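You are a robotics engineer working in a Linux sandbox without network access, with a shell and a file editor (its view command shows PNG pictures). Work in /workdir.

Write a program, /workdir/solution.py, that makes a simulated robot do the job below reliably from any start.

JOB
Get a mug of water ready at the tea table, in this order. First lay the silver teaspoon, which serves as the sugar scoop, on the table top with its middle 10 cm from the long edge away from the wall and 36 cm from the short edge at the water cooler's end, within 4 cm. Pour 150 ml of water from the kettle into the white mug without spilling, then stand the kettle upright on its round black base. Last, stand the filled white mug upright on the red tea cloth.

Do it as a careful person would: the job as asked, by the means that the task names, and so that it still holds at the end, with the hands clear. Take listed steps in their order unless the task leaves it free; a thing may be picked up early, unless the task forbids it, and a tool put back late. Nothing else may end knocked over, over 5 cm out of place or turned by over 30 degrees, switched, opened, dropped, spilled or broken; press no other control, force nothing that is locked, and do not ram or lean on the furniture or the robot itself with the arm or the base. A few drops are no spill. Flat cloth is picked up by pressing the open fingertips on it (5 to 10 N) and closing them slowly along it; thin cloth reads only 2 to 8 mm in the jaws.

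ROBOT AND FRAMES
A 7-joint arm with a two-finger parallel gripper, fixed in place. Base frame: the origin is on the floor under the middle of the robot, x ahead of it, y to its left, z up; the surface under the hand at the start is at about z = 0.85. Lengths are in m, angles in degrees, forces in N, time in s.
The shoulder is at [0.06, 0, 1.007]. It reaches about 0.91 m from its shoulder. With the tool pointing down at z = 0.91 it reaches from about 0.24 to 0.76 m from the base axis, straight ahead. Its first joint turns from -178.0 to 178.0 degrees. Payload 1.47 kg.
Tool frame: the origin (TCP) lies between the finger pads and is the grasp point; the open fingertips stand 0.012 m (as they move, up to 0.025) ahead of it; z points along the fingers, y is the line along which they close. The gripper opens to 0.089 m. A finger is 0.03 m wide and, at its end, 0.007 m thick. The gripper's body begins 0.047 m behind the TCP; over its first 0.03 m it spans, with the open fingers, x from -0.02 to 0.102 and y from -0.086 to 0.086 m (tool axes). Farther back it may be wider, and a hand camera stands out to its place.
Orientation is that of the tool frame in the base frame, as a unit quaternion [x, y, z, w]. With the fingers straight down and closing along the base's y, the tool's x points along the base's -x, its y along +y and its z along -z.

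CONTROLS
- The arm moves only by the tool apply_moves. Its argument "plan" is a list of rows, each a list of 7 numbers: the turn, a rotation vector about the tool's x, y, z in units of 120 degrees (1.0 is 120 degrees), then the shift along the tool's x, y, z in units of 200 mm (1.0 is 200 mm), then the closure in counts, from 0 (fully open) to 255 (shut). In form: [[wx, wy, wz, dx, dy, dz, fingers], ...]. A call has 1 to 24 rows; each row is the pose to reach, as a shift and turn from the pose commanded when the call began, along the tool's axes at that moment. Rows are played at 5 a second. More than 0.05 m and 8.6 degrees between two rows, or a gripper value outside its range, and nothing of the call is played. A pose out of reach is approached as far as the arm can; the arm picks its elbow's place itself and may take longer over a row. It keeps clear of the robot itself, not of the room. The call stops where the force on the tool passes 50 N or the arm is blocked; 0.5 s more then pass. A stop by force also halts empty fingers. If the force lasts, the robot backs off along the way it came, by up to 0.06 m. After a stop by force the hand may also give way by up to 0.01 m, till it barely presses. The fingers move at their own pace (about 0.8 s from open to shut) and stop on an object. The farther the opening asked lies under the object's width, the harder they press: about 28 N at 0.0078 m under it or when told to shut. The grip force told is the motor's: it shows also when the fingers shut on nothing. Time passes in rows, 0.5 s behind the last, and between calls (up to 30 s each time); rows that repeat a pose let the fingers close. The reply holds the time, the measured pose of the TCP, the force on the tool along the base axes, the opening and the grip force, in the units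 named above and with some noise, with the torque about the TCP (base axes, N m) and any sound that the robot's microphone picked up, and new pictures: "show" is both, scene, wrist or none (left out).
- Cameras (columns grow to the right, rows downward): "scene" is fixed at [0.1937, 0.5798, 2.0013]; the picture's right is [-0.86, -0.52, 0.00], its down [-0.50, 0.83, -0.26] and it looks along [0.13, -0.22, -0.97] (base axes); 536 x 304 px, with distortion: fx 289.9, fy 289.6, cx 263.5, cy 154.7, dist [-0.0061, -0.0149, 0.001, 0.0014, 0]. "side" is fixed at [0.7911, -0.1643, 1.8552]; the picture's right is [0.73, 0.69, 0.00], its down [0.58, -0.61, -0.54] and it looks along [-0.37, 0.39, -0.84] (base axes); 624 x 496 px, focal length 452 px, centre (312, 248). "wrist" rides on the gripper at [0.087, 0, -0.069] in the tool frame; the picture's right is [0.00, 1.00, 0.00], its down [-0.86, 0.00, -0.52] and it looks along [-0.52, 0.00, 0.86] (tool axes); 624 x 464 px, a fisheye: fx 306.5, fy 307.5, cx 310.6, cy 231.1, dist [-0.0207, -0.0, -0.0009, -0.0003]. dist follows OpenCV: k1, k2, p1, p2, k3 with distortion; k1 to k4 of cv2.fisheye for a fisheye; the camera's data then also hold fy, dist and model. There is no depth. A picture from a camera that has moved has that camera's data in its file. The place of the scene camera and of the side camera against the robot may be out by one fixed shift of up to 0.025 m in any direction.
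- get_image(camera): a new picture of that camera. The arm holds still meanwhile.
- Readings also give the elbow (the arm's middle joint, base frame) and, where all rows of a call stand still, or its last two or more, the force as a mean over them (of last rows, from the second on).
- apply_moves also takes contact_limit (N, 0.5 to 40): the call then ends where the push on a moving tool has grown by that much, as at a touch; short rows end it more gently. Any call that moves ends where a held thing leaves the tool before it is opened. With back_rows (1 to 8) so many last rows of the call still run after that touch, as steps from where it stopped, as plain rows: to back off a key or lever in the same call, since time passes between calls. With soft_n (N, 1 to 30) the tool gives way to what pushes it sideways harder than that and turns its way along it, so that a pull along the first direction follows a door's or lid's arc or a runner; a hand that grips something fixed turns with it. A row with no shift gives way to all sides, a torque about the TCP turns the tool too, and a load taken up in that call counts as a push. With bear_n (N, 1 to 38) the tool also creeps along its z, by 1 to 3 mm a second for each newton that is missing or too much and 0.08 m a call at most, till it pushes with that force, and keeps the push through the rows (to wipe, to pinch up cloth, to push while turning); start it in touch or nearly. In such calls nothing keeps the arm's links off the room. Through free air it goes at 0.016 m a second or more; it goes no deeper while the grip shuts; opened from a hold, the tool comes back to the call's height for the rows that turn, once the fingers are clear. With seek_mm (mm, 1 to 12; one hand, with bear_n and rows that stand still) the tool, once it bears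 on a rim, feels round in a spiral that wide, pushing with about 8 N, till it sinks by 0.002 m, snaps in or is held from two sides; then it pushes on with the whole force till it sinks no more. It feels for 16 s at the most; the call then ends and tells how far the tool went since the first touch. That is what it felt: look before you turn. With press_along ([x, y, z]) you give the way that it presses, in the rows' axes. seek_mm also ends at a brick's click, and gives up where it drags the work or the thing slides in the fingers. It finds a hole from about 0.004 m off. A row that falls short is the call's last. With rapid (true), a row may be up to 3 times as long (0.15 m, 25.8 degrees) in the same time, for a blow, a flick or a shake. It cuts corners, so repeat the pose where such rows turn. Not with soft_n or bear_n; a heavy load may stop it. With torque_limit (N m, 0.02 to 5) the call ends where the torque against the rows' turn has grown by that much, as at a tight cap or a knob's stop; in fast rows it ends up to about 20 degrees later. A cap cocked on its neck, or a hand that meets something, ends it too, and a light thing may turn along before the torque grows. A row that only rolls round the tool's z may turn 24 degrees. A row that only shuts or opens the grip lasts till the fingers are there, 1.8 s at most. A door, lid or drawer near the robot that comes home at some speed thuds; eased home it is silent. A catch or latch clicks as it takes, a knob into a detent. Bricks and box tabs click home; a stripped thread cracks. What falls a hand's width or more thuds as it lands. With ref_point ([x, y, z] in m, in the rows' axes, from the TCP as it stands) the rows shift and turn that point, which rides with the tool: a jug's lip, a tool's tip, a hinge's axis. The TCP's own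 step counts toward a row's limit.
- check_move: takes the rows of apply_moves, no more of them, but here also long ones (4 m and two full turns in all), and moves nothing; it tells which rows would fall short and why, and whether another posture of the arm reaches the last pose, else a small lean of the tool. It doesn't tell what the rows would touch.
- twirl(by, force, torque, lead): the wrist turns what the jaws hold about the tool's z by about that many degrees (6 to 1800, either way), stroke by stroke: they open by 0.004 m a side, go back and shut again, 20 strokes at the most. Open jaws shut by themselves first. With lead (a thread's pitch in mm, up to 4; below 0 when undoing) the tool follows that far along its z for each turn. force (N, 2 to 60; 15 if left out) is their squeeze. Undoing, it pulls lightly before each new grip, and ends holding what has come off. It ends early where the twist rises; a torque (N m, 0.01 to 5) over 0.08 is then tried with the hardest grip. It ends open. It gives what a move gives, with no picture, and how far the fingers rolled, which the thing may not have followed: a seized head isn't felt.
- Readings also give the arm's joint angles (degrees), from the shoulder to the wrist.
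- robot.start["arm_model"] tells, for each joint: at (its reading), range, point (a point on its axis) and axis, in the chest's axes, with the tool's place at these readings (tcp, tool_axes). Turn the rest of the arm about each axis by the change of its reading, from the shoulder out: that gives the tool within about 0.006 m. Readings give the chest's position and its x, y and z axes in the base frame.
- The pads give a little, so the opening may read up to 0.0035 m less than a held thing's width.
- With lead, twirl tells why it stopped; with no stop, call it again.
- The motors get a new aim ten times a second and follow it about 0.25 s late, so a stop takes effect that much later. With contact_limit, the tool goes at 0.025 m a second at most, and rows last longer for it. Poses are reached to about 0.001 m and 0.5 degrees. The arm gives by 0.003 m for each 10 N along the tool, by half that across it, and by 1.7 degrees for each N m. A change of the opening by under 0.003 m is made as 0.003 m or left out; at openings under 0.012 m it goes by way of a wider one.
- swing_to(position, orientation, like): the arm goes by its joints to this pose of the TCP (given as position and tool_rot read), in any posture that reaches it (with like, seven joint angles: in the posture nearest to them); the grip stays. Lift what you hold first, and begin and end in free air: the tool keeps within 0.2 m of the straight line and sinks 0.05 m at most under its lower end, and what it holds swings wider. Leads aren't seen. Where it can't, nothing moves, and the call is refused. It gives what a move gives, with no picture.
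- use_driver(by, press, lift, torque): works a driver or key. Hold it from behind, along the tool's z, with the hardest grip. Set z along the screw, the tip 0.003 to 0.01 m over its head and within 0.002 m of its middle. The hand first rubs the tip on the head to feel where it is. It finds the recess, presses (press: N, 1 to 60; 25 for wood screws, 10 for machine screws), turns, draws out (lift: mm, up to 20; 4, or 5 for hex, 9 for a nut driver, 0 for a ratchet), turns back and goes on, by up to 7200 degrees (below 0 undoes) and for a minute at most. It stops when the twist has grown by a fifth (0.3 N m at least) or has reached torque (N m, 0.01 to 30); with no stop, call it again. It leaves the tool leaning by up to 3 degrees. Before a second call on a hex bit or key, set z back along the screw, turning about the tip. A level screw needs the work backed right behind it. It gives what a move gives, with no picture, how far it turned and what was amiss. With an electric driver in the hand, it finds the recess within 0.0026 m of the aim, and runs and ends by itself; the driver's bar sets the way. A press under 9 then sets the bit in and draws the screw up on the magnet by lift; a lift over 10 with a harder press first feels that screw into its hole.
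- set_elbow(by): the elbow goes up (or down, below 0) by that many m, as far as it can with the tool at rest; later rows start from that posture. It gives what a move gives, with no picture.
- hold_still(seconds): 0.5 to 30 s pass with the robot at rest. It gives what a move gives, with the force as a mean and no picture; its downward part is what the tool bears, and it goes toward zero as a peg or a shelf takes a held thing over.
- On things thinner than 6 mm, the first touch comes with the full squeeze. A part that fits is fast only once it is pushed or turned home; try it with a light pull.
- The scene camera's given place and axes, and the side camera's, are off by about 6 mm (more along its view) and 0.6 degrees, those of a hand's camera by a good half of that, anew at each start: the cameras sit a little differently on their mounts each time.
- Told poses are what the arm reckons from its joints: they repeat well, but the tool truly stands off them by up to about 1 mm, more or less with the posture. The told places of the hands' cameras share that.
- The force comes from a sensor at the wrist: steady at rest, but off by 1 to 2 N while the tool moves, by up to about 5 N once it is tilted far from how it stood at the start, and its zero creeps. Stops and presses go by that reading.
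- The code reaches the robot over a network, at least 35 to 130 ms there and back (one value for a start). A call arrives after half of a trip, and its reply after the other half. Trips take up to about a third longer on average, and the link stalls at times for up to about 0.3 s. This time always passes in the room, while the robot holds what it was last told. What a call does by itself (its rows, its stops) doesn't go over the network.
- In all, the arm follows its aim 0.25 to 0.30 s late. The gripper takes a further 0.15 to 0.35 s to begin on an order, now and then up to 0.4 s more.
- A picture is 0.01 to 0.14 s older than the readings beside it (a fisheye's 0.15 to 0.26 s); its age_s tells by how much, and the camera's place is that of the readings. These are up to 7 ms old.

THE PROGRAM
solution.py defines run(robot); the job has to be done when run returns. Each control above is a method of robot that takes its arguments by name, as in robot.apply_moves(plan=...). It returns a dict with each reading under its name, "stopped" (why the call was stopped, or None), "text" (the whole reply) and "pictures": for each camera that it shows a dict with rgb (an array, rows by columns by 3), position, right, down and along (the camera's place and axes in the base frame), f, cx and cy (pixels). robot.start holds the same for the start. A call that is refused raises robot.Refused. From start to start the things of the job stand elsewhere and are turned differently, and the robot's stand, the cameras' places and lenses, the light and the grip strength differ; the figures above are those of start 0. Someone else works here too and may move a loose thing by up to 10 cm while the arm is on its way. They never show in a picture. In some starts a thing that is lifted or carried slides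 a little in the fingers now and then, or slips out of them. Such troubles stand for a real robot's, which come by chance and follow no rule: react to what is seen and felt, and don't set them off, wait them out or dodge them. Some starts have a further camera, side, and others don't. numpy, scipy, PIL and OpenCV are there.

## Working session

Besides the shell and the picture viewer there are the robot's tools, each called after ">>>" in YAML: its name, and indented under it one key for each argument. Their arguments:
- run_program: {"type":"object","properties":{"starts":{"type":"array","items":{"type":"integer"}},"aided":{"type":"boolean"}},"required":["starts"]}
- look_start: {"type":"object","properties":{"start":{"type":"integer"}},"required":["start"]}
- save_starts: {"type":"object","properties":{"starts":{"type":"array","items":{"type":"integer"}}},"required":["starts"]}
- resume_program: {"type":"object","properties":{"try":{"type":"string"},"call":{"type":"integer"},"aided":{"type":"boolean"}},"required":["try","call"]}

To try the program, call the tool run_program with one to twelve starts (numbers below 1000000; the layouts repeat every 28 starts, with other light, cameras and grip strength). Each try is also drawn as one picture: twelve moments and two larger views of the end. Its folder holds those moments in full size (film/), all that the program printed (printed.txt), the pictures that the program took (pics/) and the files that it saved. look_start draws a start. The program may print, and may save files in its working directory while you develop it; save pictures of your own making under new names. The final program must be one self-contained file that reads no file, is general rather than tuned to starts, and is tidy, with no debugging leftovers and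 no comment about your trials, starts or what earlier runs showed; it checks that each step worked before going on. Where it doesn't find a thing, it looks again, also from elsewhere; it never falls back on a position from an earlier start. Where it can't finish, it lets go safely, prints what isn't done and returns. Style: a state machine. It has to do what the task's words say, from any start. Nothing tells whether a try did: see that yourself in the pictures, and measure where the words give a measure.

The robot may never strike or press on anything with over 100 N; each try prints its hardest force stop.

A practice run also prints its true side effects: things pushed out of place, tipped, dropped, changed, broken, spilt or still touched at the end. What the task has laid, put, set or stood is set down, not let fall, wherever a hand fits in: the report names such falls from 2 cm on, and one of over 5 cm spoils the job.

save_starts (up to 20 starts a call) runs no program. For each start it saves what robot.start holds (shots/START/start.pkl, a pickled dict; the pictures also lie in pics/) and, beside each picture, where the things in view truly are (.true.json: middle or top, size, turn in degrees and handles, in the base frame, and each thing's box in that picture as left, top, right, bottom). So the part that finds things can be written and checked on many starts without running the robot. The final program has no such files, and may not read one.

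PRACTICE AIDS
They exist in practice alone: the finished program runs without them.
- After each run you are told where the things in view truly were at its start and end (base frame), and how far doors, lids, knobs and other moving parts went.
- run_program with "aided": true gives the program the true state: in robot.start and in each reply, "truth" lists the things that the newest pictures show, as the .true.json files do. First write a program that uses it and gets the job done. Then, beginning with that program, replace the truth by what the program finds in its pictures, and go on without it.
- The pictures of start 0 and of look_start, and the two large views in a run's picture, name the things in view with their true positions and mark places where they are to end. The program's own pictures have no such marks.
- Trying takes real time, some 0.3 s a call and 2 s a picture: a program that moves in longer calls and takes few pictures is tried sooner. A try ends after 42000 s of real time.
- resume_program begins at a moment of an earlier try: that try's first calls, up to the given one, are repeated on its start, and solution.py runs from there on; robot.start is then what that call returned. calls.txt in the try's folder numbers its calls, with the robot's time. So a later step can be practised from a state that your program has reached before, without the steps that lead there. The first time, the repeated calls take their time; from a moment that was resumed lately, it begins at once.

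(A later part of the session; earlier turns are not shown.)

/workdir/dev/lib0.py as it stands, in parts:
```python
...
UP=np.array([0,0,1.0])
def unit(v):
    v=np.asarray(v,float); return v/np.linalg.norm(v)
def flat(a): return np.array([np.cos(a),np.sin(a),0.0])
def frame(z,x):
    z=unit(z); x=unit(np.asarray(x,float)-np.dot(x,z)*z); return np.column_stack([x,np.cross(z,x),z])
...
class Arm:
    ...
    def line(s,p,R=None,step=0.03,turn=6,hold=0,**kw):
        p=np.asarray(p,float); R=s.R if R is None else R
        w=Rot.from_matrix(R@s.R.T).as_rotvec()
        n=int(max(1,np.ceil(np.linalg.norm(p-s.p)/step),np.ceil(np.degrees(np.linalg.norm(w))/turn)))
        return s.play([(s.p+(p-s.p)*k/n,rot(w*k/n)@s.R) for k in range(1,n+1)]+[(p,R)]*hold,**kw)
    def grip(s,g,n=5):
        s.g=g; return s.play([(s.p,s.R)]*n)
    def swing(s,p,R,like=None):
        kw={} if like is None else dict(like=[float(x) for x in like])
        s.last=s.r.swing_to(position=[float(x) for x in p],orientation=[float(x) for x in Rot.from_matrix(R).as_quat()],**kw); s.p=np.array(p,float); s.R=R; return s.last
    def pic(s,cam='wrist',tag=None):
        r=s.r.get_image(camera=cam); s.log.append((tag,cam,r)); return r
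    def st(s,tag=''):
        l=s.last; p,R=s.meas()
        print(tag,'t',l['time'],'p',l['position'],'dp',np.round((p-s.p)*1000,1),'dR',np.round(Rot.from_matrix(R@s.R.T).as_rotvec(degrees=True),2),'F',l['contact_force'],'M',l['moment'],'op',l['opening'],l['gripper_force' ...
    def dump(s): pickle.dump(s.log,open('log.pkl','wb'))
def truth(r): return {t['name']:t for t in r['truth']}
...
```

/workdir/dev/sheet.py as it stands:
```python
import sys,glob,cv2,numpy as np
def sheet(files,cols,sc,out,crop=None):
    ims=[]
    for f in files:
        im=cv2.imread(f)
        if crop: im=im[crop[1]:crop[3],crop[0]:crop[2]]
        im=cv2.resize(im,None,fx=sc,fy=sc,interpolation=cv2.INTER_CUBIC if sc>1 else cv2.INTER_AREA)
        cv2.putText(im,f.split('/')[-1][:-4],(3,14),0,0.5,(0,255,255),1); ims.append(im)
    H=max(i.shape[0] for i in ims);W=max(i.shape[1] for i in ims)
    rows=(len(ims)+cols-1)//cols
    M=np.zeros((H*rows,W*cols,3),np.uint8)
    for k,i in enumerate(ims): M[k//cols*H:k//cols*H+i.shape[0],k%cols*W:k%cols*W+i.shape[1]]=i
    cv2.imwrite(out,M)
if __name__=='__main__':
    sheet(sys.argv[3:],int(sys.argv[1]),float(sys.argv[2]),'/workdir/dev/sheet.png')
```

View /workdir/dev/sheet.png

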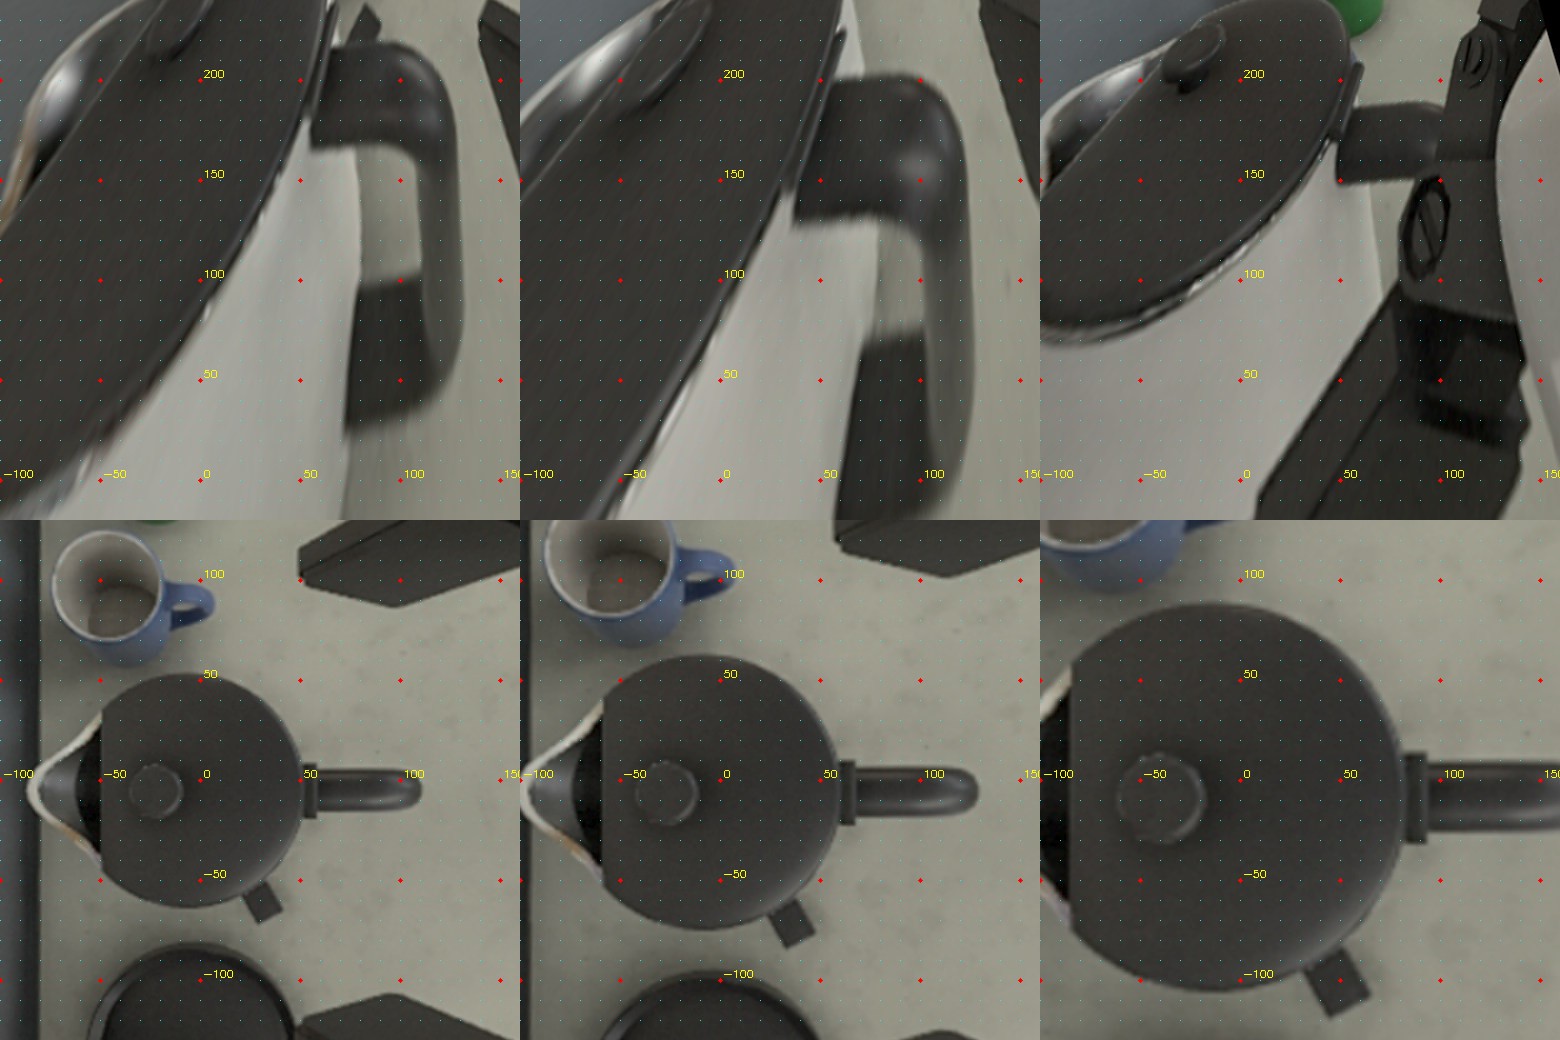

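```bash
cd /workdir/dev; cat > e2.py <<'E'
def kettle(r):
    T=truth(r); 
    k=T.get('kettle'); l=T.get('kettle lid')
    return k,l
def run(robot):
    a=Arm(robot)
    last=robot.start
    a.line([0.3,0.25,1.25])
    for pitch,r0,z0 in [(45,0.1216,0.125),(20,0.1216,0.113),(45,0.118,0.158),(80,0.120,0.150)]:
        k,l=kettle(last); print(k,l)
        h=flat(np.radians(k['yaw'])); c=np.array(k['centre'])-0.0276*h; c[2]=0.85
        z=-h*np.cos(np.radians(pitch))-UP*np.sin(np.radians(pitch))
        R=frame(z,UP*np.cos(np.radians(pitch))-h*np.sin(np.radians(pitch)))
        g=c+h*r0+UP*z0
        print('=== pitch',pitch,r0,z0)
        a.swing(g-0.12*z+UP*0.02,R); a.line(g-0.06*z); a.last=robot.hold_still(seconds=2); a.st('pre'); print(a.last['mean force'])
        a.line(g,step=0.01,contact_limit=8); a.st('at')
        a.grip(255,8); a.st('grip'); a.pic('wrist','grip%d'%pitch)
        for dz in (0.005,0.01,0.03):
            a.line(g+UP*dz,step=0.003,hold=3); a.st('lift'); print(a.last.get('mean force'))
        r=a.pic('side','lift'); print(kettle(r)[0]); a.pic('wrist','lift')
        a.last=robot.hold_still(seconds=5); a.st('still'); print(a.last['mean force'],kettle(a.last)[0])
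        a.line(g,step=0.003); a.st('down')
        a.grip(0,6); a.line(g-0.12*z+UP*0.02,step=0.02)
        last=a.pic('side','after')
    a.dump()
E
cat lib0.py e2.py > ../solution.py
```

```text
(no output)
```

>>> run_program:
  starts: [0]
  aided: true

```text
start 0: the program ran to its end; ended at 131 s after 65 calls; force stops 0; side effects: none; picture: runs/004_start0/film.png
truly, at the start (base frame, m): teaspoon middle [0.461, 0.24, 0.951], turned -135.0 degrees; tea table top top [0.498, 0.357, 0.85], turned -45.0 degrees; kettle middle [0.42, 0.512, 0.948], turned -135.0 degrees; mug middle [0.448, 0.227, 0.897], turned -135.0 degrees; kettle base middle [0.284, 0.694, 0.861], turned -130.0 degrees; tea cloth middle [0.646, 0.078, 0.851], its own corners [[0.502, 0.089, 0.851], [0.656, -0.063, 0.851], [0.784, 0.064, 0.851], [0.63, 0.216, 0.851]], 100% lying open; kettle lid middle [0.44, 0.531, 1.049], turned to -0.0 degrees (shut 0.0, open 82.0)
truly, at the end (base frame, m): teaspoon middle [0.461, 0.24, 0.951], turned -135.0 degrees; tea table top top [0.498, 0.357, 0.85], turned -45.0 degrees; kettle middle [0.408, 0.501, 0.948], turned -136.0 degrees; mug middle [0.448, 0.227, 0.897], turned -135.0 degrees; kettle base middle [0.284, 0.694, 0.861], turned -130.0 degrees; tea cloth middle [0.646, 0.078, 0.851], its own corners [[0.502, 0.089, 0.851], [0.656, -0.063, 0.851], [0.784, 0.064, 0.851], [0.63, 0.216, 0.851]], 100% lying open; kettle lid middle [0.428, 0.52, 1.049], turned to -0.0 degrees (shut 0.0, open 82.0); kettle switch middle [0.323, 0.554, 0.872], turned to 0.0 degrees (shut 0.0, open 14.0); mug middle [0.571, 0.465, 0.897], turned -135.0 degrees; mug middle [0.669, 0.364, 0.897], turned -25.0 degrees
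truly, parts that move: kettle lid turns from 0 (shut) to 82 (open) degrees: -0 at the start, -0 to -0 on the way, -0 at the end; kettle switch turns from 0 (shut) to 14 (open) degrees: -0 at the start, -0 to -0 on the way, 0 at the end
93]]}
down t 93.2 p [0.3508, 0.443, 1.0107] dp [-0.3 -0.1  2.7] dR [ 0.47 -0.21  0.25] F [-2.9, -2.9, -0.8] M [0.06, -0.04, 0.03] op 0.0232 27.8 q [24.1, -12.8, 30.9, 141.9, -22.4, 4.6, 33.4]
{'name': 'kettle', 'centre': [0.414, 0.505, 0.948], 'size': [0.219, 0.156, 0.196], 'yaw': -135.0, 'tilt': 0, 'foot_top_z': [0.85, 1.046], 'handles': [[0.347, 0.44, 0.963]]} {'name': 'kettle lid', 'centre': [0.434, 0.525, 1.049], 'handles': [[0.445, 0.537, 1.072]], 'moves': 'turns', 'axis': [0.7, -0.71, 0.0], 'pivot': [0.392, 0.484, 1.049], 'now': -0.0, 'shut_open': [0.0, 82.0]}
=== pitch 80 0.12 0.15
pre t 103.7 p [0.3411, 0.4317, 1.0589] dp [-0.2 -0.6 -0.2] dR [0.15 0.12 0.01] F [0.2, 0.1, 0.7] M [-0.03, 0.06, 0.01] op 0.0888 0.1 q [59.9, -1.0, -2.1, 105.7, -2.3, 65.5, 13.5]
[0.19, 0.11, 0.65]
at t 106.7 p [0.3489, 0.4398, 0.9999] dp [ 0.2  0.1 -0.1] dR [0.15 0.12 0.01] F [0.1, 0.0, 0.6] M [-0.01, 0.03, 0.01] op 0.0888 0.1 q [59.1, 2.4, -1.7, 111.5, -2.3, 56.4, 13.5]
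grip t 109.9 p [0.3486, 0.4398, 0.9998] dp [-0.1  0.1 -0.2] dR [0.04 0.08 0.11] F [-0.9, 0.1, 0.6] M [-0.02, -0.02, 0.05] op 0.0232 28.2 q [59.2, 2.4, -1.7, 111.5, -2.4, 56.4, 13.6]
lift t 111.6 p [0.3492, 0.4398, 1.0016] dp [ 0.5  0.1 -3.4] dR [-0.35  0.42  0.06] F [1.4, 1.3, -7.1] M [-0.22, 0.14, 0.01] op 0.0232 28.0 q [59.1, 2.6, -1.7, 110.7, -2.2, 57.3, 13.4]
[1.3, 1.4, -6.57]
lift t 113.3 p [0.3491, 0.4396, 1.0072] dp [ 0.4 -0.1 -2.8] dR [-0.43  0.64 -0.04] F [0.7, 0.3, -7.6] M [-0.31, 0.32, -0.01] op 0.0232 28.4 q [59.0, 2.6, -1.7, 109.8, -2.1, 58.5, 13.4]
[0.73, 0.44, -7.95]
lift t 115.9 p [0.3486, 0.439, 1.0297] dp [-0.1 -0.7 -0.3] dR [-0.06  0.04 -0.01] F [0.8, 0.6, -8.8] M [-0.36, 0.38, 0.0] op 0.0232 27.8 q [58.9, 1.4, -1.4, 107.6, -2.4, 61.4, 13.5]
[0.83, 0.63, -8.88]
{'name': 'kettle', 'centre': [0.407, 0.498, 0.963], 'size': [0.219, 0.156, 0.196], 'yaw': -135.0, 'tilt': 9, 'foot_top_z': [0.849, 1.078], 'handles': [[0.343, 0.434, 0.993]]}
still t 121.6 p [0.3486, 0.439, 1.0297] dp [-0.1 -0.7 -0.3] dR [-0.06  0.04 -0.01] F [0.7, 0.5, -8.7] M [-0.34, 0.36, 0.0] op 0.0232 28.1 q [58.9, 1.4, -1.4, 107.6, -2.4, 61.4, 13.5]
[0.73, 0.47, -8.81] {'name': 'kettle', 'centre': [0.407, 0.498, 0.963], 'size': [0.219, 0.156, 0.196], 'yaw': -135.0, 'tilt': 9, 'foot_top_z': [0.849, 1.077], 'handles': [[0.343, 0.434, 0.993]]}
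down t 124.4 p [0.3477, 0.4405, 1.0082] dp [-1.   0.8  8.2] dR [ 1.45 -1.2   0.05] F [-4.5, -4.4, 1.5] M [0.16, -0.16, 0.01] op 0.0232 28.0 q [58.7, 0.9, -1.0, 112.5, -3.0, 55.1, 14.1]
```

```bash
cd /workdir; R=$(ls -d runs/* | tail -1); cut -c1-230 $R/printed.txt; python3 dev/sheet.py 4 0.75 $(ls $R/pics/*.png | grep -v 000_)
```

```text
{'name': 'kettle', 'centre': [0.42, 0.512, 0.948], 'size': [0.219, 0.156, 0.196], 'yaw': -135.0, 'tilt': 0, 'foot_top_z': [0.85, 1.046], 'handles': [[0.353, 0.446, 0.963]]} {'name': 'kettle lid', 'centre': [0.44, 0.531, 1.049], 'h
=== pitch 45 0.1216 0.125
pre t 8.1 p [0.3233, 0.4152, 1.0178] dp [-0.2 -0.3  0.4] dR [-0.09 -0.23 -0.02] F [0.0, -0.1, -0.1] M [0.0, 0.01, 0.0] op 0.0888 0.1 q [13.8, -27.0, 48.9, 147.4, 28.6, 8.8, -4.3]
[-0.07, -0.04, -0.08]
at t 11.1 p [0.3542, 0.4454, 0.9755] dp [ 0.7 -0.1  0.5] dR [-0.01 -0.03 -0.1 ] F [0.1, 0.2, -0.2] M [-0.02, 0.01, -0.01] op 0.0888 0.1 q [-9.8, -15.1, 70.7, 143.4, 18.5, -1.4, 2.4]
grip t 14.3 p [0.3535, 0.4457, 0.9751] dp [-0.   0.2  0.1] dR [-0.05 -0.05 -0.  ] F [-0.7, -1.0, 0.5] M [-0.29, -0.12, -0.2] op 0.0228 27.7 q [-9.7, -15.2, 70.7, 143.5, 18.5, -1.5, 2.4]
lift t 16.0 p [0.3535, 0.4453, 0.9785] dp [-0.  -0.2 -1.5] dR [-0.13  0.14  0.03] F [0.4, 0.7, -6.7] M [-0.12, 0.13, 0.01] op 0.0228 28.0 q [-8.1, -15.4, 69.0, 143.2, 18.9, -0.4, 1.9]
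[0.41, 0.72, -6.74]
lift t 17.6 p [0.3542, 0.4457, 0.9834] dp [ 0.7  0.2 -1.6] dR [-0.03  0.18  0.07] F [0.0, 0.6, -6.6] M [-0.09, 0.1, 0.01] op 0.0228 27.9 q [-6.8, -15.7, 67.5, 142.8, 19.2, 0.4, 1.5]
[0.16, 0.62, -6.73]
lift t 20.2 p [0.3531, 0.4451, 1.0055] dp [-0.4 -0.4  0.5] dR [-0.29  0.24 -0.03] F [0.0, 0.2, -6.5] M [-0.17, 0.16, -0.01] op 0.0228 27.4 q [-0.9, -18.3, 61.0, 141.2, 21.3, 5.1, -0.3]
[0.37, 0.53, -7.18]
{'name': 'kettle', 'centre': [0.417, 0.51, 0.963], 'size': [0.219, 0.156, 0.196], 'yaw': -135.0, 'tilt': 9, 'foot_top_z': [0.849, 1.077], 'handles': [[0.354, 0.446, 0.993]]}
still t 25.9 p [0.3531, 0.4451, 1.0054] dp [-0.4 -0.4  0.4] dR [-0.13  0.14  0.03] F [-0.1, 0.1, -6.1] M [-0.15, 0.14, -0.01] op 0.0228 27.7 q [-0.8, -18.2, 61.0, 141.3, 21.3, 4.9, -0.3]
[-0.13, 0.08, -6.13] {'name': 'kettle', 'centre': [0.417, 0.509, 0.963], 'size': [0.219, 0.156, 0.196], 'yaw': -135.0, 'tilt': 9, 'foot_top_z': [0.849, 1.077], 'handles': [[0.354, 0.446, 0.993]]}
down t 28.5 p [0.3526, 0.445, 0.9764] dp [-0.9 -0.5  1.4] dR [ 0.05 -0.17 -0.07] F [-2.1, -1.8, -3.5] M [-0.03, 0.01, 0.01] op 0.0228 27.7 q [-8.7, -15.5, 69.8, 143.7, 18.3, -1.3, 2.7]
{'name': 'kettle', 'centre': [0.417, 0.509, 0.948], 'size': [0.219, 0.156, 0.196], 'yaw': -135.0, 'tilt': 0, 'foot_top_z': [0.85, 1.046], 'handles': [[0.351, 0.443, 0.963]]} {'name': 'kettle lid', 'centre': [0.437, 0.529, 1.049], 
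=== pitch 20 0.1216 0.113
pre t 40.3 p [0.3106, 0.4026, 0.9835] dp [-0.1 -0.1 -0. ] dR [-0.09  0.07  0.18] F [0.0, 0.1, 0.2] M [-0.05, 0.05, -0.01] op 0.0888 0.0 q [90.0, 0.9, -14.3, 160.9, 35.7, -54.5, -11.1]
[-0.02, 0.15, 0.18]
at t 43.4 p [0.3504, 0.4422, 0.9632] dp [-0.1 -0.3  0.2] dR [-0.12 -0.01  0.3 ] F [-0.1, 0.0, 0.3] M [-0.05, 0.05, -0.02] op 0.0888 0.0 q [84.8, 12.4, -16.4, 151.6, 26.2, -53.4, -4.5]
grip t 46.4 p [0.3504, 0.4423, 0.9631] dp [-0.1 -0.2  0.1] dR [-0.09  0.07  0.18] F [-0.8, 0.4, 0.3] M [0.27, -0.05, -0.16] op 0.0228 27.8 q [84.8, 12.4, -16.4, 151.6, 26.1, -53.5, -4.3]
lift t 48.1 p [0.351, 0.4426, 0.9655] dp [ 0.5  0.1 -2.5] dR [-0.66  0.38  0.2 ] F [0.7, 1.1, -7.8] M [-0.29, 0.25, -0.04] op 0.0228 27.9 q [85.0, 11.2, -16.4, 151.4, 26.9, -51.9, -5.6]
[0.78, 1.17, -7.19]
lift t 49.7 p [0.3514, 0.443, 0.971] dp [ 0.9  0.5 -2. ] dR [-0.48  0.36  0.15] F [1.2, 1.3, -7.9] M [-0.27, 0.22, -0.06] op 0.0228 28.0 q [85.2, 10.3, -16.4, 151.3, 27.6, -51.2, -6.5]
[0.92, 1.15, -7.96]
lift t 52.3 p [0.3506, 0.4426, 0.993] dp [0.1 0.1 0. ] dR [-0.18  0.31  0.19] F [-0.9, -0.4, -6.8] M [-0.26, 0.28, -0.03] op 0.0228 27.7 q [85.9, 6.0, -16.2, 151.1, 30.5, -48.3, -10.6]
[0.12, 0.22, -7.69]
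{'name': 'kettle', 'centre': [0.416, 0.508, 0.963], 'size': [0.219, 0.156, 0.196], 'yaw': -135.0, 'tilt': 9, 'foot_top_z': [0.849, 1.077], 'handles': [[0.352, 0.444, 0.993]]}
still t 58.0 p [0.3507, 0.4423, 0.9929] dp [ 0.2 -0.2 -0.1] dR [-0.1   0.34  0.25] F [-0.8, -0.5, -6.3] M [-0.22, 0.27, 0.03] op 0.0228 28.4 q [85.8, 6.0, -16.2, 151.2, 30.3, -48.4, -10.4]
[-0.94, -0.42, -6.3] {'name': 'kettle', 'centre': [0.416, 0.508, 0.963], 'size': [0.219, 0.156, 0.196], 'yaw': -135.0, 'tilt': 9, 'foot_top_z': [0.849, 1.077], 'handles': [[0.352, 0.444, 0.993]]}
down t 60.9 p [0.3491, 0.4414, 0.9658] dp [-1.4 -1.1  2.8] dR [ 0.82 -0.62  0.16] F [-4.4, -3.7, -0.9] M [0.17, -0.19, -0.05] op 0.0228 27.7 q [84.1, 12.6, -15.5, 151.8, 26.1, -55.0, -4.0]
{'name': 'kettle', 'centre': [0.415, 0.507, 0.948], 'size': [0.219, 0.156, 0.196], 'yaw': -135.0, 'tilt': 0, 'foot_top_z': [0.85, 1.046], 'handles': [[0.349, 0.441, 0.963]]} {'name': 'kettle lid', 'centre': [0.435, 0.526, 1.049], 
=== pitch 45 0.118 0.158
pre t 72.7 p [0.3213, 0.4131, 1.0504] dp [ 0.2  0.  -0. ] dR [0.12 0.09 0.14] F [-0.2, 0.1, 0.3] M [-0.05, 0.02, -0.01] op 0.0888 0.0 q [39.2, -24.3, 19.1, 145.8, -10.5, 13.6, 23.9]
[-0.16, 0.06, 0.22]
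at t 75.7 p [0.351, 0.4426, 1.0079] dp [-0.1 -0.5 -0.1] dR [0.12 0.09 0.14] F [-0.1, 0.1, 0.3] M [-0.05, 0.04, -0.01] op 0.0888 0.1 q [24.4, -12.5, 30.6, 141.8, -22.3, 5.1, 33.3]
grip t 78.7 p [0.351, 0.4426, 1.008] dp [-0.1 -0.5  0. ] dR [0.12 0.09 0.14] F [-0.1, 0.2, 0.8] M [-0.16, 0.19, 0.06] op 0.0232 27.6 q [24.4, -12.5, 30.6, 141.8, -22.3, 5.1, 33.4]
lift t 80.5 p [0.3516, 0.4432, 1.0104] dp [ 0.5  0.1 -2.6] dR [-0.31  0.46  0.14] F [0.9, 0.8, -7.6] M [-0.18, 0.19, 0.01] op 0.0232 27.2 q [26.0, -12.5, 29.4, 141.3, -20.8, 6.2, 31.9]
[0.35, 0.34, -6.47]
lift t 82.1 p [0.3517, 0.4436, 1.0158] dp [ 0.6  0.5 -2.2] dR [-0.07  0.28  0.09] F [0.2, 0.3, -6.3] M [-0.12, 0.13, 0.01] op 0.0232 27.5 q [27.0, -12.9, 28.5, 141.0, -19.8, 6.8, 31.0]
[0.57, 0.46, -6.83]
lift t 84.7 p [0.3513, 0.4434, 1.0361] dp [ 0.2  0.3 -1.9] dR [-0.12  0.27  0.19] F [0.4, 0.4, -6.9] M [-0.15, 0.16, 0.0] op 0.0232 28.4 q [31.3, -14.7, 24.9, 139.5, -15.2, 10.4, 26.7]
[0.57, 0.66, -7.59]
{'name': 'kettle', 'centre': [0.408, 0.5, 0.963], 'size': [0.219, 0.156, 0.196], 'yaw': -135.0, 'tilt': 9, 'foot_top_z': [0.849, 1.077], 'handles': [[0.344, 0.436, 0.993]]}
still t 90.4 p [0.3513, 0.4433, 1.036] dp [ 0.2  0.2 -2. ] dR [-0.12  0.27  0.19] F [0.3, 0.5, -6.5] M [-0.13, 0.14, 0.0] op 0.0232 27.6 q [31.3, -14.7, 24.9, 139.6, -15.3, 10.2, 26.8]
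[0.25, 0.42, -6.56] {'name': 'kettle', 'centre': [0.408, 0.5, 0.963], 'size': [0.219, 0.156, 0.196], 'yaw': -135.0, 'tilt': 9, 'foot_top_z': [0.849, 1.077], 'handles': [[0.344, 0.436, 0.993]]}
down t 93.2 p [0.3508, 0.443, 1.0107] dp [-0.3 -0.1  2.7] dR [ 0.47 -0.21  0.25] F [-2.9, -2.9, -0.8] M [0.06, -0.04, 0.03] op 0.0232 27.8 q [24.1, -12.8, 30.9, 141.9, -22.4, 4.6, 33.4]
{'name': 'kettle', 'centre': [0.414, 0.505, 0.948], 'size': [0.219, 0.156, 0.196], 'yaw': -135.0, 'tilt': 0, 'foot_top_z': [0.85, 1.046], 'handles': [[0.347, 0.44, 0.963]]} {'name': 'kettle lid', 'centre': [0.434, 0.525, 1.049], '
=== pitch 80 0.12 0.15
pre t 103.7 p [0.3411, 0.4317, 1.0589] dp [-0.2 -0.6 -0.2] dR [0.15 0.12 0.01] F [0.2, 0.1, 0.7] M [-0.03, 0.06, 0.01] op 0.0888 0.1 q [59.9, -1.0, -2.1, 105.7, -2.3, 65.5, 13.5]
[0.19, 0.11, 0.65]
at t 106.7 p [0.3489, 0.4398, 0.9999] dp [ 0.2  0.1 -0.1] dR [0.15 0.12 0.01] F [0.1, 0.0, 0.6] M [-0.01, 0.03, 0.01] op 0.0888 0.1 q [59.1, 2.4, -1.7, 111.5, -2.3, 56.4, 13.5]
grip t 109.9 p [0.3486, 0.4398, 0.9998] dp [-0.1  0.1 -0.2] dR [0.04 0.08 0.11] F [-0.9, 0.1, 0.6] M [-0.02, -0.02, 0.05] op 0.0232 28.2 q [59.2, 2.4, -1.7, 111.5, -2.4, 56.4, 13.6]
lift t 111.6 p [0.3492, 0.4398, 1.0016] dp [ 0.5  0.1 -3.4] dR [-0.35  0.42  0.06] F [1.4, 1.3, -7.1] M [-0.22, 0.14, 0.01] op 0.0232 28.0 q [59.1, 2.6, -1.7, 110.7, -2.2, 57.3, 13.4]
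[1.3, 1.4, -6.57]
lift t 113.3 p [0.3491, 0.4396, 1.0072] dp [ 0.4 -0.1 -2.8] dR [-0.43  0.64 -0.04] F [0.7, 0.3, -7.6] M [-0.31, 0.32, -0.01] op 0.0232 28.4 q [59.0, 2.6, -1.7, 109.8, -2.1, 58.5, 13.4]
[0.73, 0.44, -7.95]
lift t 115.9 p [0.3486, 0.439, 1.0297] dp [-0.1 -0.7 -0.3] dR [-0.06  0.04 -0.01] F [0.8, 0.6, -8.8] M [-0.36, 0.38, 0.0] op 0.0232 27.8 q [58.9, 1.4, -1.4, 107.6, -2.4, 61.4, 13.5]
[0.83, 0.63, -8.88]
{'name': 'kettle', 'centre': [0.407, 0.498, 0.963], 'size': [0.219, 0.156, 0.196], 'yaw': -135.0, 'tilt': 9, 'foot_top_z': [0.849, 1.078], 'handles': [[0.343, 0.434, 0.993]]}
still t 121.6 p [0.3486, 0.439, 1.0297] dp [-0.1 -0.7 -0.3] dR [-0.06  0.04 -0.01] F [0.7, 0.5, -8.7] M [-0.34, 0.36, 0.0] op 0.0232 28.1 q [58.9, 1.4, -1.4, 107.6, -2.4, 61.4, 13.5]
[0.73, 0.47, -8.81] {'name': 'kettle', 'centre': [0.407, 0.498, 0.963], 'size': [0.219, 0.156, 0.196], 'yaw': -135.0, 'tilt': 9, 'foot_top_z': [0.849, 1.077], 'handles': [[0.343, 0.434, 0.993]]}
down t 124.4 p [0.3477, 0.4405, 1.0082] dp [-1.   0.8  8.2] dR [ 1.45 -1.2   0.05] F [-4.5, -4.4, 1.5] M [0.16, -0.16, 0.01] op 0.0232 28.0 q [58.7, 0.9, -1.0, 112.5, -3.0, 55.1, 14.1]
```

View /workdir/dev/sheet.png

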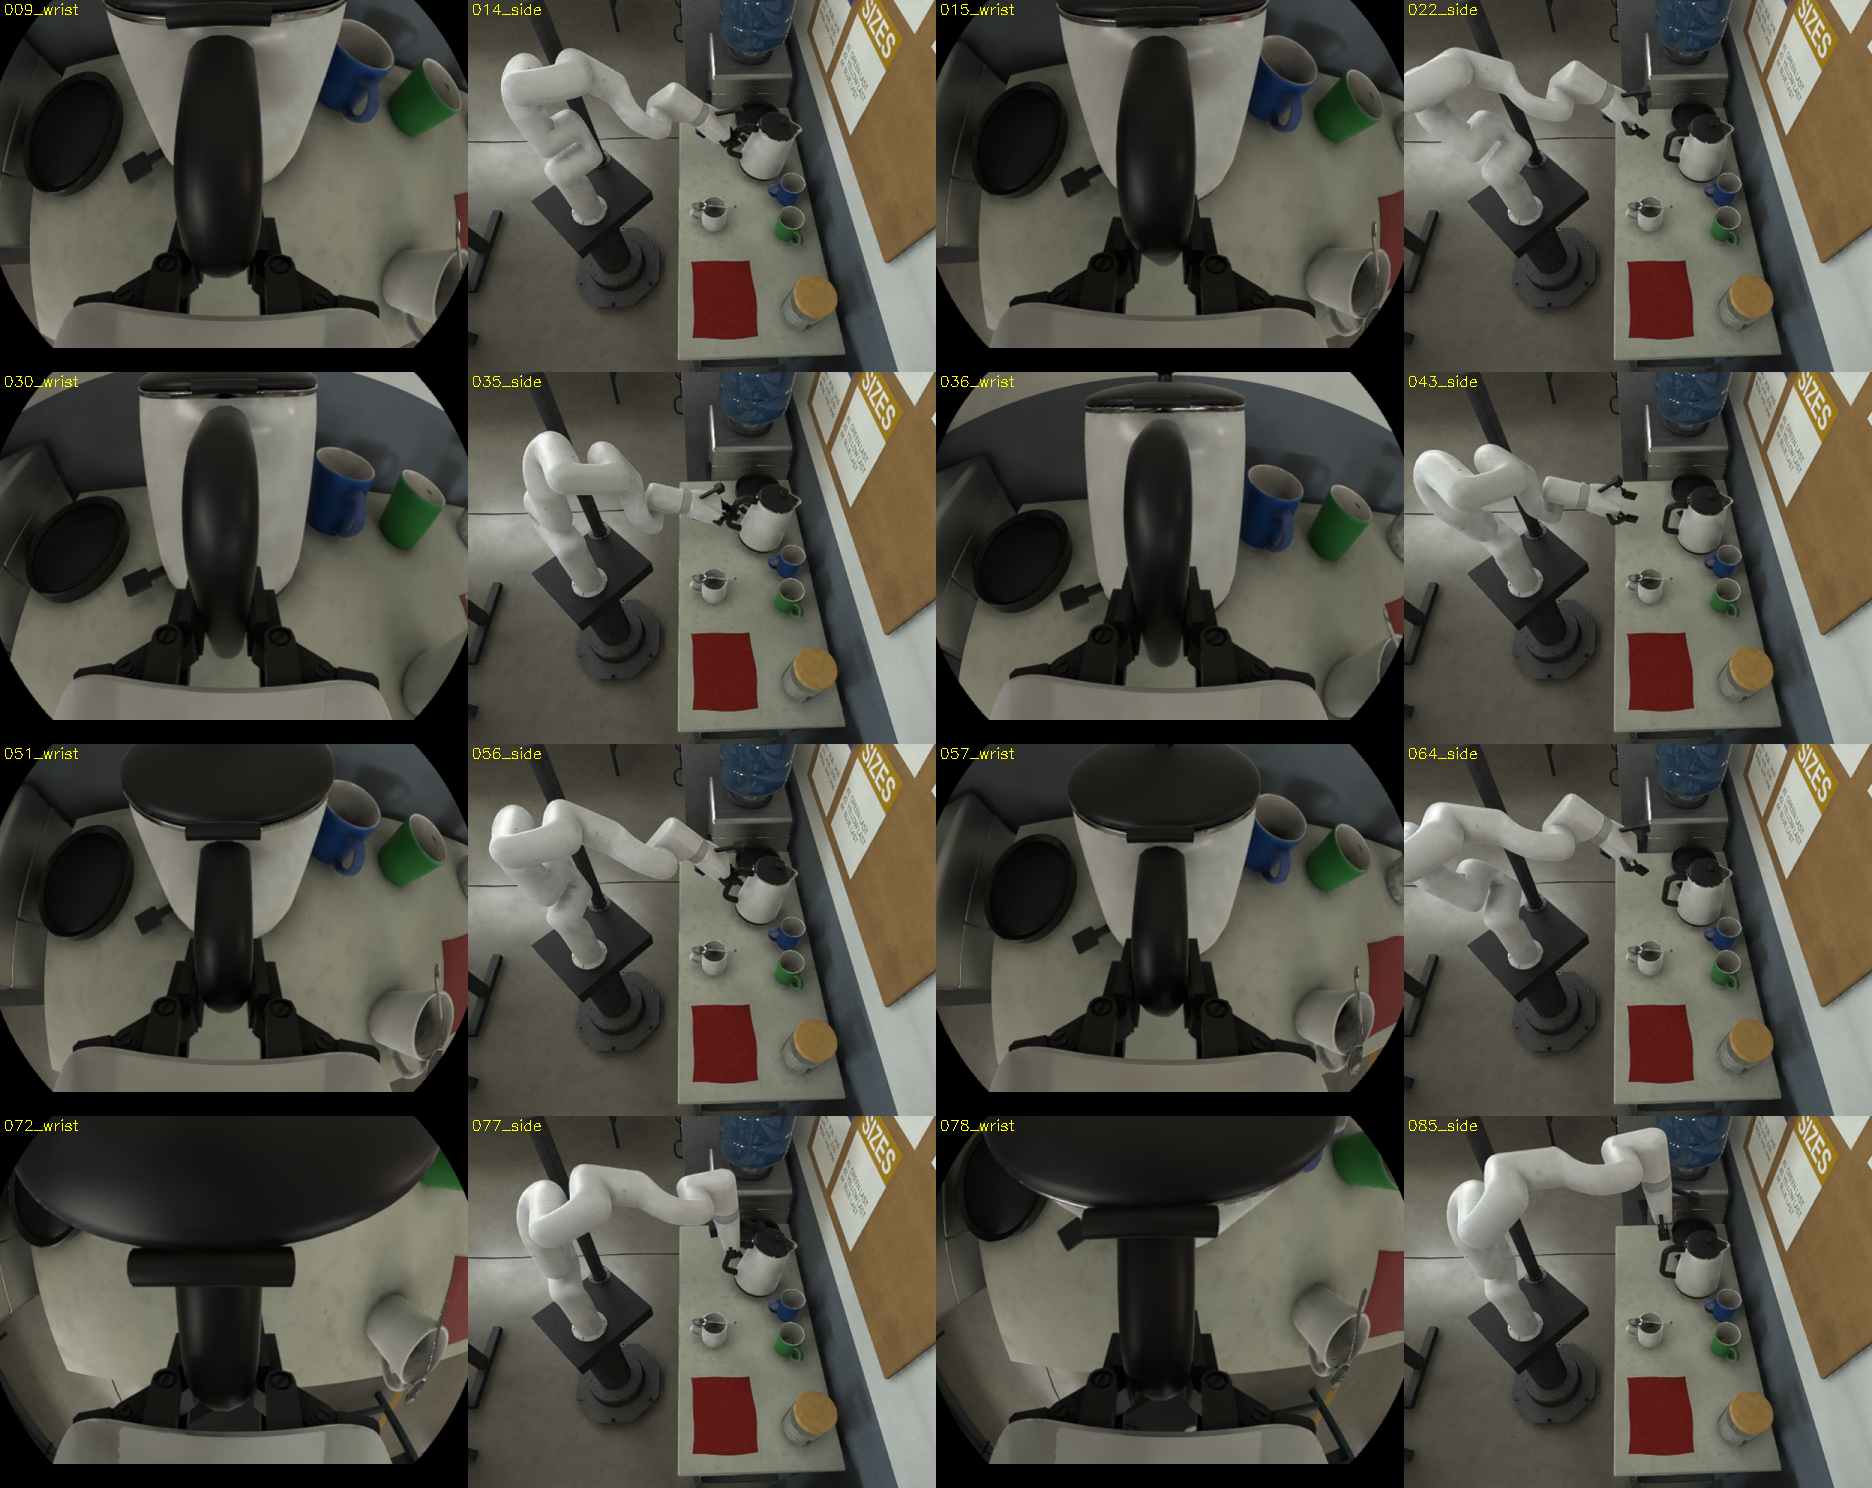

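```bash
cd /workdir/dev; python3 - <<'E'
s=open('lib0.py').read()
s=s.replace("""print(tag,'t',l['time'],'p',l['position'],'dp',np.round((p-s.p)*1000,1),'dR',np.round(Rot.from_matrix(R@s.R.T).as_rotvec(degrees=True),2),'F',l['contact_force'],'M',l['moment'],'op',l['opening'],l['gripper_force'],'q',l['joint angles'])""",
"""print(tag,'t',l['time'],'dp',np.round((p-s.p)*1000,1),'dR',np.round(Rot.from_matrix(R@s.R.T).as_rotvec(degrees=True),1),'F',l.get('mean force',l['contact_force']),'M',l['moment'],'op',l['opening'],l['gripper_force'],*(['q',np.round(l['joint angles']).astype(int)] if q else []))""").replace("def st(s,tag=''):","def st(s,tag='',q=False):")
open('lib0.py','w').write(s)
E
cat > e3.py <<'E'
def kpose(r):
    T=truth(r); k=T['kettle']; l=T['kettle lid']
    y=unit(l['axis']); up=np.array(l['centre'])-np.array(k['centre'])
    return 'c %s tilt %s yaw %s foot %s lidaxis %s lid %s'%(k['centre'],k['tilt'],k['yaw'],k['foot_top_z'][0],l['axis'],l['now'])
def run(robot):
    a=Arm(robot)
    last=robot.start
    for g in (60,120,180,220,255,120): a.grip(g,5); print(g,a.last['opening'],end='; ')
    a.line([0.3,0.25,1.25])
    for tilt,r0,z0 in [(30,0.1216,0.12),(42,0.1216,0.122)]:
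        k=truth(last)['kettle']
        h=flat(np.radians(k['yaw'])); c=np.array(k['centre'])-0.0276*h; c[2]=0.85
        n=np.cross(h,UP)
        z=n*np.cos(np.radians(tilt))-UP*np.sin(np.radians(tilt))
        R=frame(z,UP)
        g=c+h*r0+UP*z0
        print('=== tilt',tilt,r0,z0,z)
        a.grip(120,3)
        a.swing(g-0.10*z+UP*0.03,R); a.line(g-0.06*z); a.last=robot.hold_still(seconds=2); a.st('pre',1); a.pic('wrist','pre')
        a.line(g,step=0.01,contact_limit=5); a.st('at')
        a.grip(255,8); a.st('grip'); a.pic('wrist','grip')
        for dz in (0.005,0.01,0.02,0.04,0.06):
            a.line(g+UP*dz,step=0.003,hold=3); a.st('lift')
        r=a.pic('side','lift'); print(kpose(r)); a.pic('wrist','lift')
        a.last=robot.hold_still(seconds=5); a.st('still'); print(kpose(a.last))
        a.line(g,step=0.003); a.st('down')
        a.grip(120,6); a.line(g-0.07*z,step=0.02)
        last=a.pic('side','after'); print(kpose(last))
    a.dump()
E
cat lib0.py e3.py > ../solution.py
```

```text
(no output)
```

>>> run_program:
  starts: [0]
  aided: true

```text
start 0: the program ran to its end; ended at 93 s after 47 calls; force stops 0; side effects: none; picture: runs/005_start0/film.png
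truly, at the start (base frame, m): teaspoon middle [0.461, 0.24, 0.951], turned -135.0 degrees; tea table top top [0.498, 0.357, 0.85], turned -45.0 degrees; kettle middle [0.42, 0.512, 0.948], turned -135.0 degrees; mug middle [0.448, 0.227, 0.897], turned -135.0 degrees; kettle base middle [0.284, 0.694, 0.861], turned -130.0 degrees; tea cloth middle [0.646, 0.078, 0.851], its own corners [[0.502, 0.089, 0.851], [0.656, -0.063, 0.851], [0.784, 0.064, 0.851], [0.63, 0.216, 0.851]], 100% lying open; kettle lid middle [0.44, 0.531, 1.049], turned to -0.0 degrees (shut 0.0, open 82.0)
truly, at the end (base frame, m): teaspoon middle [0.461, 0.24, 0.951], turned -135.0 degrees; tea table top top [0.498, 0.357, 0.85], turned -45.0 degrees; kettle middle [0.418, 0.509, 0.948], turned -130.0 degrees; mug middle [0.448, 0.227, 0.897], turned -135.0 degrees; kettle base middle [0.284, 0.694, 0.861], turned -130.0 degrees; tea cloth middle [0.646, 0.078, 0.851], its own corners [[0.502, 0.089, 0.851], [0.656, -0.063, 0.851], [0.784, 0.064, 0.851], [0.63, 0.216, 0.851]], 100% lying open; kettle lid middle [0.436, 0.53, 1.049], turned to -0.0 degrees (shut 0.0, open 82.0); kettle switch middle [0.328, 0.552, 0.872], turned to 0.0 degrees (shut 0.0, open 14.0); mug middle [0.571, 0.465, 0.897], turned -135.0 degrees; mug middle [0.669, 0.364, 0.897], turned -25.0 degrees
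truly, parts that move: kettle lid turns from 0 (shut) to 82 (open) degrees: -0 at the start, -0 to -0 on the way, -0 at the end; kettle switch turns from 0 (shut) to 14 (open) degrees: -0 at the start, -0 to -0 on the way, 0 at the end
1.   0.3 -3.2] dR [-1.4  1.5 -0.1] F [0.41, 0.43, -11.44] M [-0.85, 0.86, 0.03] op 0.0236 28.2
lift t 29.4 dp [-1.7  1.3  3.5] dR [-0.3  0.5  0.5] F [-2.38, -2.27, -3.76] M [-0.64, 0.43, 0.15] op 0.0244 27.9
lift t 31.4 dp [-1.2  0.3 -3.3] dR [-1.6  1.5  0. ] F [0.36, 0.48, -11.74] M [-0.82, 0.82, 0.04] op 0.024 27.6
lift t 34.8 dp [ 0.8 -0.1 -0.2] dR [-0.2  0.3  0.1] F [0.05, 0.21, -12.56] M [-0.84, 0.96, 0.01] op 0.0276 27.8
lift t 37.4 dp [0.2 0.1 0.5] dR [-0.2  0.3  0.1] F [0.0, 0.21, -12.48] M [-0.86, 0.93, 0.0] op 0.0276 28.2
c [0.42, 0.503, 0.986] tilt 5 yaw -137.0 foot 0.877 lidaxis [0.68, -0.73, 0.03] lid -0.0
still t 43.1 dp [0.1 0.2 0.4] dR [-0.2  0.3  0.1] F [-0.07, 0.24, -12.56] M [-0.86, 0.94, 0.02] op 0.0276 28.1
c [0.42, 0.503, 0.986] tilt 5 yaw -137.0 foot 0.877 lidaxis [0.68, -0.73, 0.03] lid -0.0
down t 48.0 dp [ 1.   0.1 15.2] dR [ 0.8 -0.9  0.2] F [-5.5, -9.1, 19.3] M [-0.82, 0.63, 0.04] op 0.0264 26.9
c [0.422, 0.507, 0.948] tilt 0 yaw -136.0 foot 0.85 lidaxis [0.69, -0.72, 0.0] lid -0.0
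=== tilt 42 0.1216 0.122 [-0.51623177  0.53457365 -0.66913061]
pre t 59.6 dp [-0.1 -0.1  0.1] dR [ 0.1  0.1 -0.2] F [-0.18, 0.06, 0.13] M [-0.02, -0.03, -0.01] op 0.0468 0.2 q [  10   14   25  103   43   78 -114]
at t 62.6 dp [-0.5 -0.1  0.1] dR [ 0.   0.1 -0. ] F [-0.1, 0.0, 0.2] M [-0.02, -0.03, 0.0] op 0.0468 0.1
grip t 65.5 dp [-0.4 -0.3 -0.1] dR [-0.7  0.8 -0.1] F [0.56, 0.55, 0.13] M [-0.44, 0.39, -0.01] op 0.024 27.8
lift t 67.1 dp [-1.2  0.3 -3.9] dR [-1.4  1.7 -0.3] F [0.74, 0.01, -9.67] M [-0.81, 0.83, -0.06] op 0.0236 27.8
lift t 68.7 dp [-1.5 -0.2 -4.4] dR [-1.7  1.9 -0.1] F [-0.17, 0.07, -12.31] M [-0.97, 0.9, -0.01] op 0.0236 27.6
lift t 71.6 dp [ 0.3  0.1 -0.9] dR [-0.2  0.2 -0.1] F [-0.1, 0.01, -12.49] M [-0.92, 0.96, -0.04] op 0.0256 28.0
lift t 74.2 dp [ 0.6 -0.   0.1] dR [-0.1  0.2 -0.1] F [-0.01, -0.03, -12.42] M [-0.92, 0.95, -0.01] op 0.026 27.9
lift t 76.9 dp [0.  0.1 0. ] dR [-0.2  0.2 -0.1] F [0.2, 0.13, -12.16] M [-0.94, 0.87, 0.04] op 0.0296 27.5
c [0.415, 0.504, 0.989] tilt 7 yaw -131.0 foot 0.876 lidaxis [0.75, -0.66, 0.06] lid -0.0
still t 82.6 dp [ 0.4 -0.1  0.4] dR [-0.2  0.1 -0. ] F [0.17, 0.1, -12.35] M [-0.92, 0.85, 0.02] op 0.0296 27.1
c [0.415, 0.504, 0.99] tilt 7 yaw -132.0 foot 0.876 lidaxis [0.75, -0.66, 0.06] lid -0.0
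down t 87.5 dp [ 3.2 -0.5  9.4] dR [ 1.  -0.6 -0.3] F [-0.2, -4.6, 4.8] M [-0.49, 0.7, -0.05] op 0.026 26.8
c [0.418, 0.509, 0.948] tilt 0 yaw -130.0 foot 0.85 lidaxis [0.77, -0.64, 0.0] lid -0.0
```

```bash
cd /workdir; R=$(ls -d runs/* | tail -1); head -14 $R/printed.txt | cut -c1-230 ; python3 dev/sheet.py 4 0.75 $(ls $R/pics/*.png | grep -v 000_ | sed '5d;10d')
```

```text
60 0.068; 120 0.0468; 180 0.026; 220 0.012; 255 0.0; 120 0.0464; === tilt 30 0.1216 0.12 [-0.61237244  0.61237244 -0.5       ]
pre t 20.2 dp [-0.2 -0.5  0.1] dR [ 0.1 -0.1 -0.2] F [0.13, 0.17, -0.04] M [-0.02, 0.01, 0.04] op 0.0464 0.0 q [   4   21   29  102   49   81 -120]
at t 23.3 dp [-0.2  0.3 -0.1] dR [ 0.1 -0.   0. ] F [0.0, 0.0, 0.0] M [0.0, -0.01, 0.0] op 0.0464 0.0
grip t 26.1 dp [-0.2 -0.1 -1.1] dR [-0.9  0.8 -0.1] F [0.35, 0.15, -0.04] M [-0.56, 0.52, 0.03] op 0.0236 27.6
lift t 27.8 dp [-1.   0.3 -3.2] dR [-1.4  1.5 -0.1] F [0.41, 0.43, -11.44] M [-0.85, 0.86, 0.03] op 0.0236 28.2
lift t 29.4 dp [-1.7  1.3  3.5] dR [-0.3  0.5  0.5] F [-2.38, -2.27, -3.76] M [-0.64, 0.43, 0.15] op 0.0244 27.9
lift t 31.4 dp [-1.2  0.3 -3.3] dR [-1.6  1.5  0. ] F [0.36, 0.48, -11.74] M [-0.82, 0.82, 0.04] op 0.024 27.6
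lift t 34.8 dp [ 0.8 -0.1 -0.2] dR [-0.2  0.3  0.1] F [0.05, 0.21, -12.56] M [-0.84, 0.96, 0.01] op 0.0276 27.8
lift t 37.4 dp [0.2 0.1 0.5] dR [-0.2  0.3  0.1] F [0.0, 0.21, -12.48] M [-0.86, 0.93, 0.0] op 0.0276 28.2
c [0.42, 0.503, 0.986] tilt 5 yaw -137.0 foot 0.877 lidaxis [0.68, -0.73, 0.03] lid -0.0
still t 43.1 dp [0.1 0.2 0.4] dR [-0.2  0.3  0.1] F [-0.07, 0.24, -12.56] M [-0.86, 0.94, 0.02] op 0.0276 28.1
c [0.42, 0.503, 0.986] tilt 5 yaw -137.0 foot 0.877 lidaxis [0.68, -0.73, 0.03] lid -0.0
down t 48.0 dp [ 1.   0.1 15.2] dR [ 0.8 -0.9  0.2] F [-5.5, -9.1, 19.3] M [-0.82, 0.63, 0.04] op 0.0264 26.9
c [0.422, 0.507, 0.948] tilt 0 yaw -136.0 foot 0.85 lidaxis [0.69, -0.72, 0.0] lid -0.0
```

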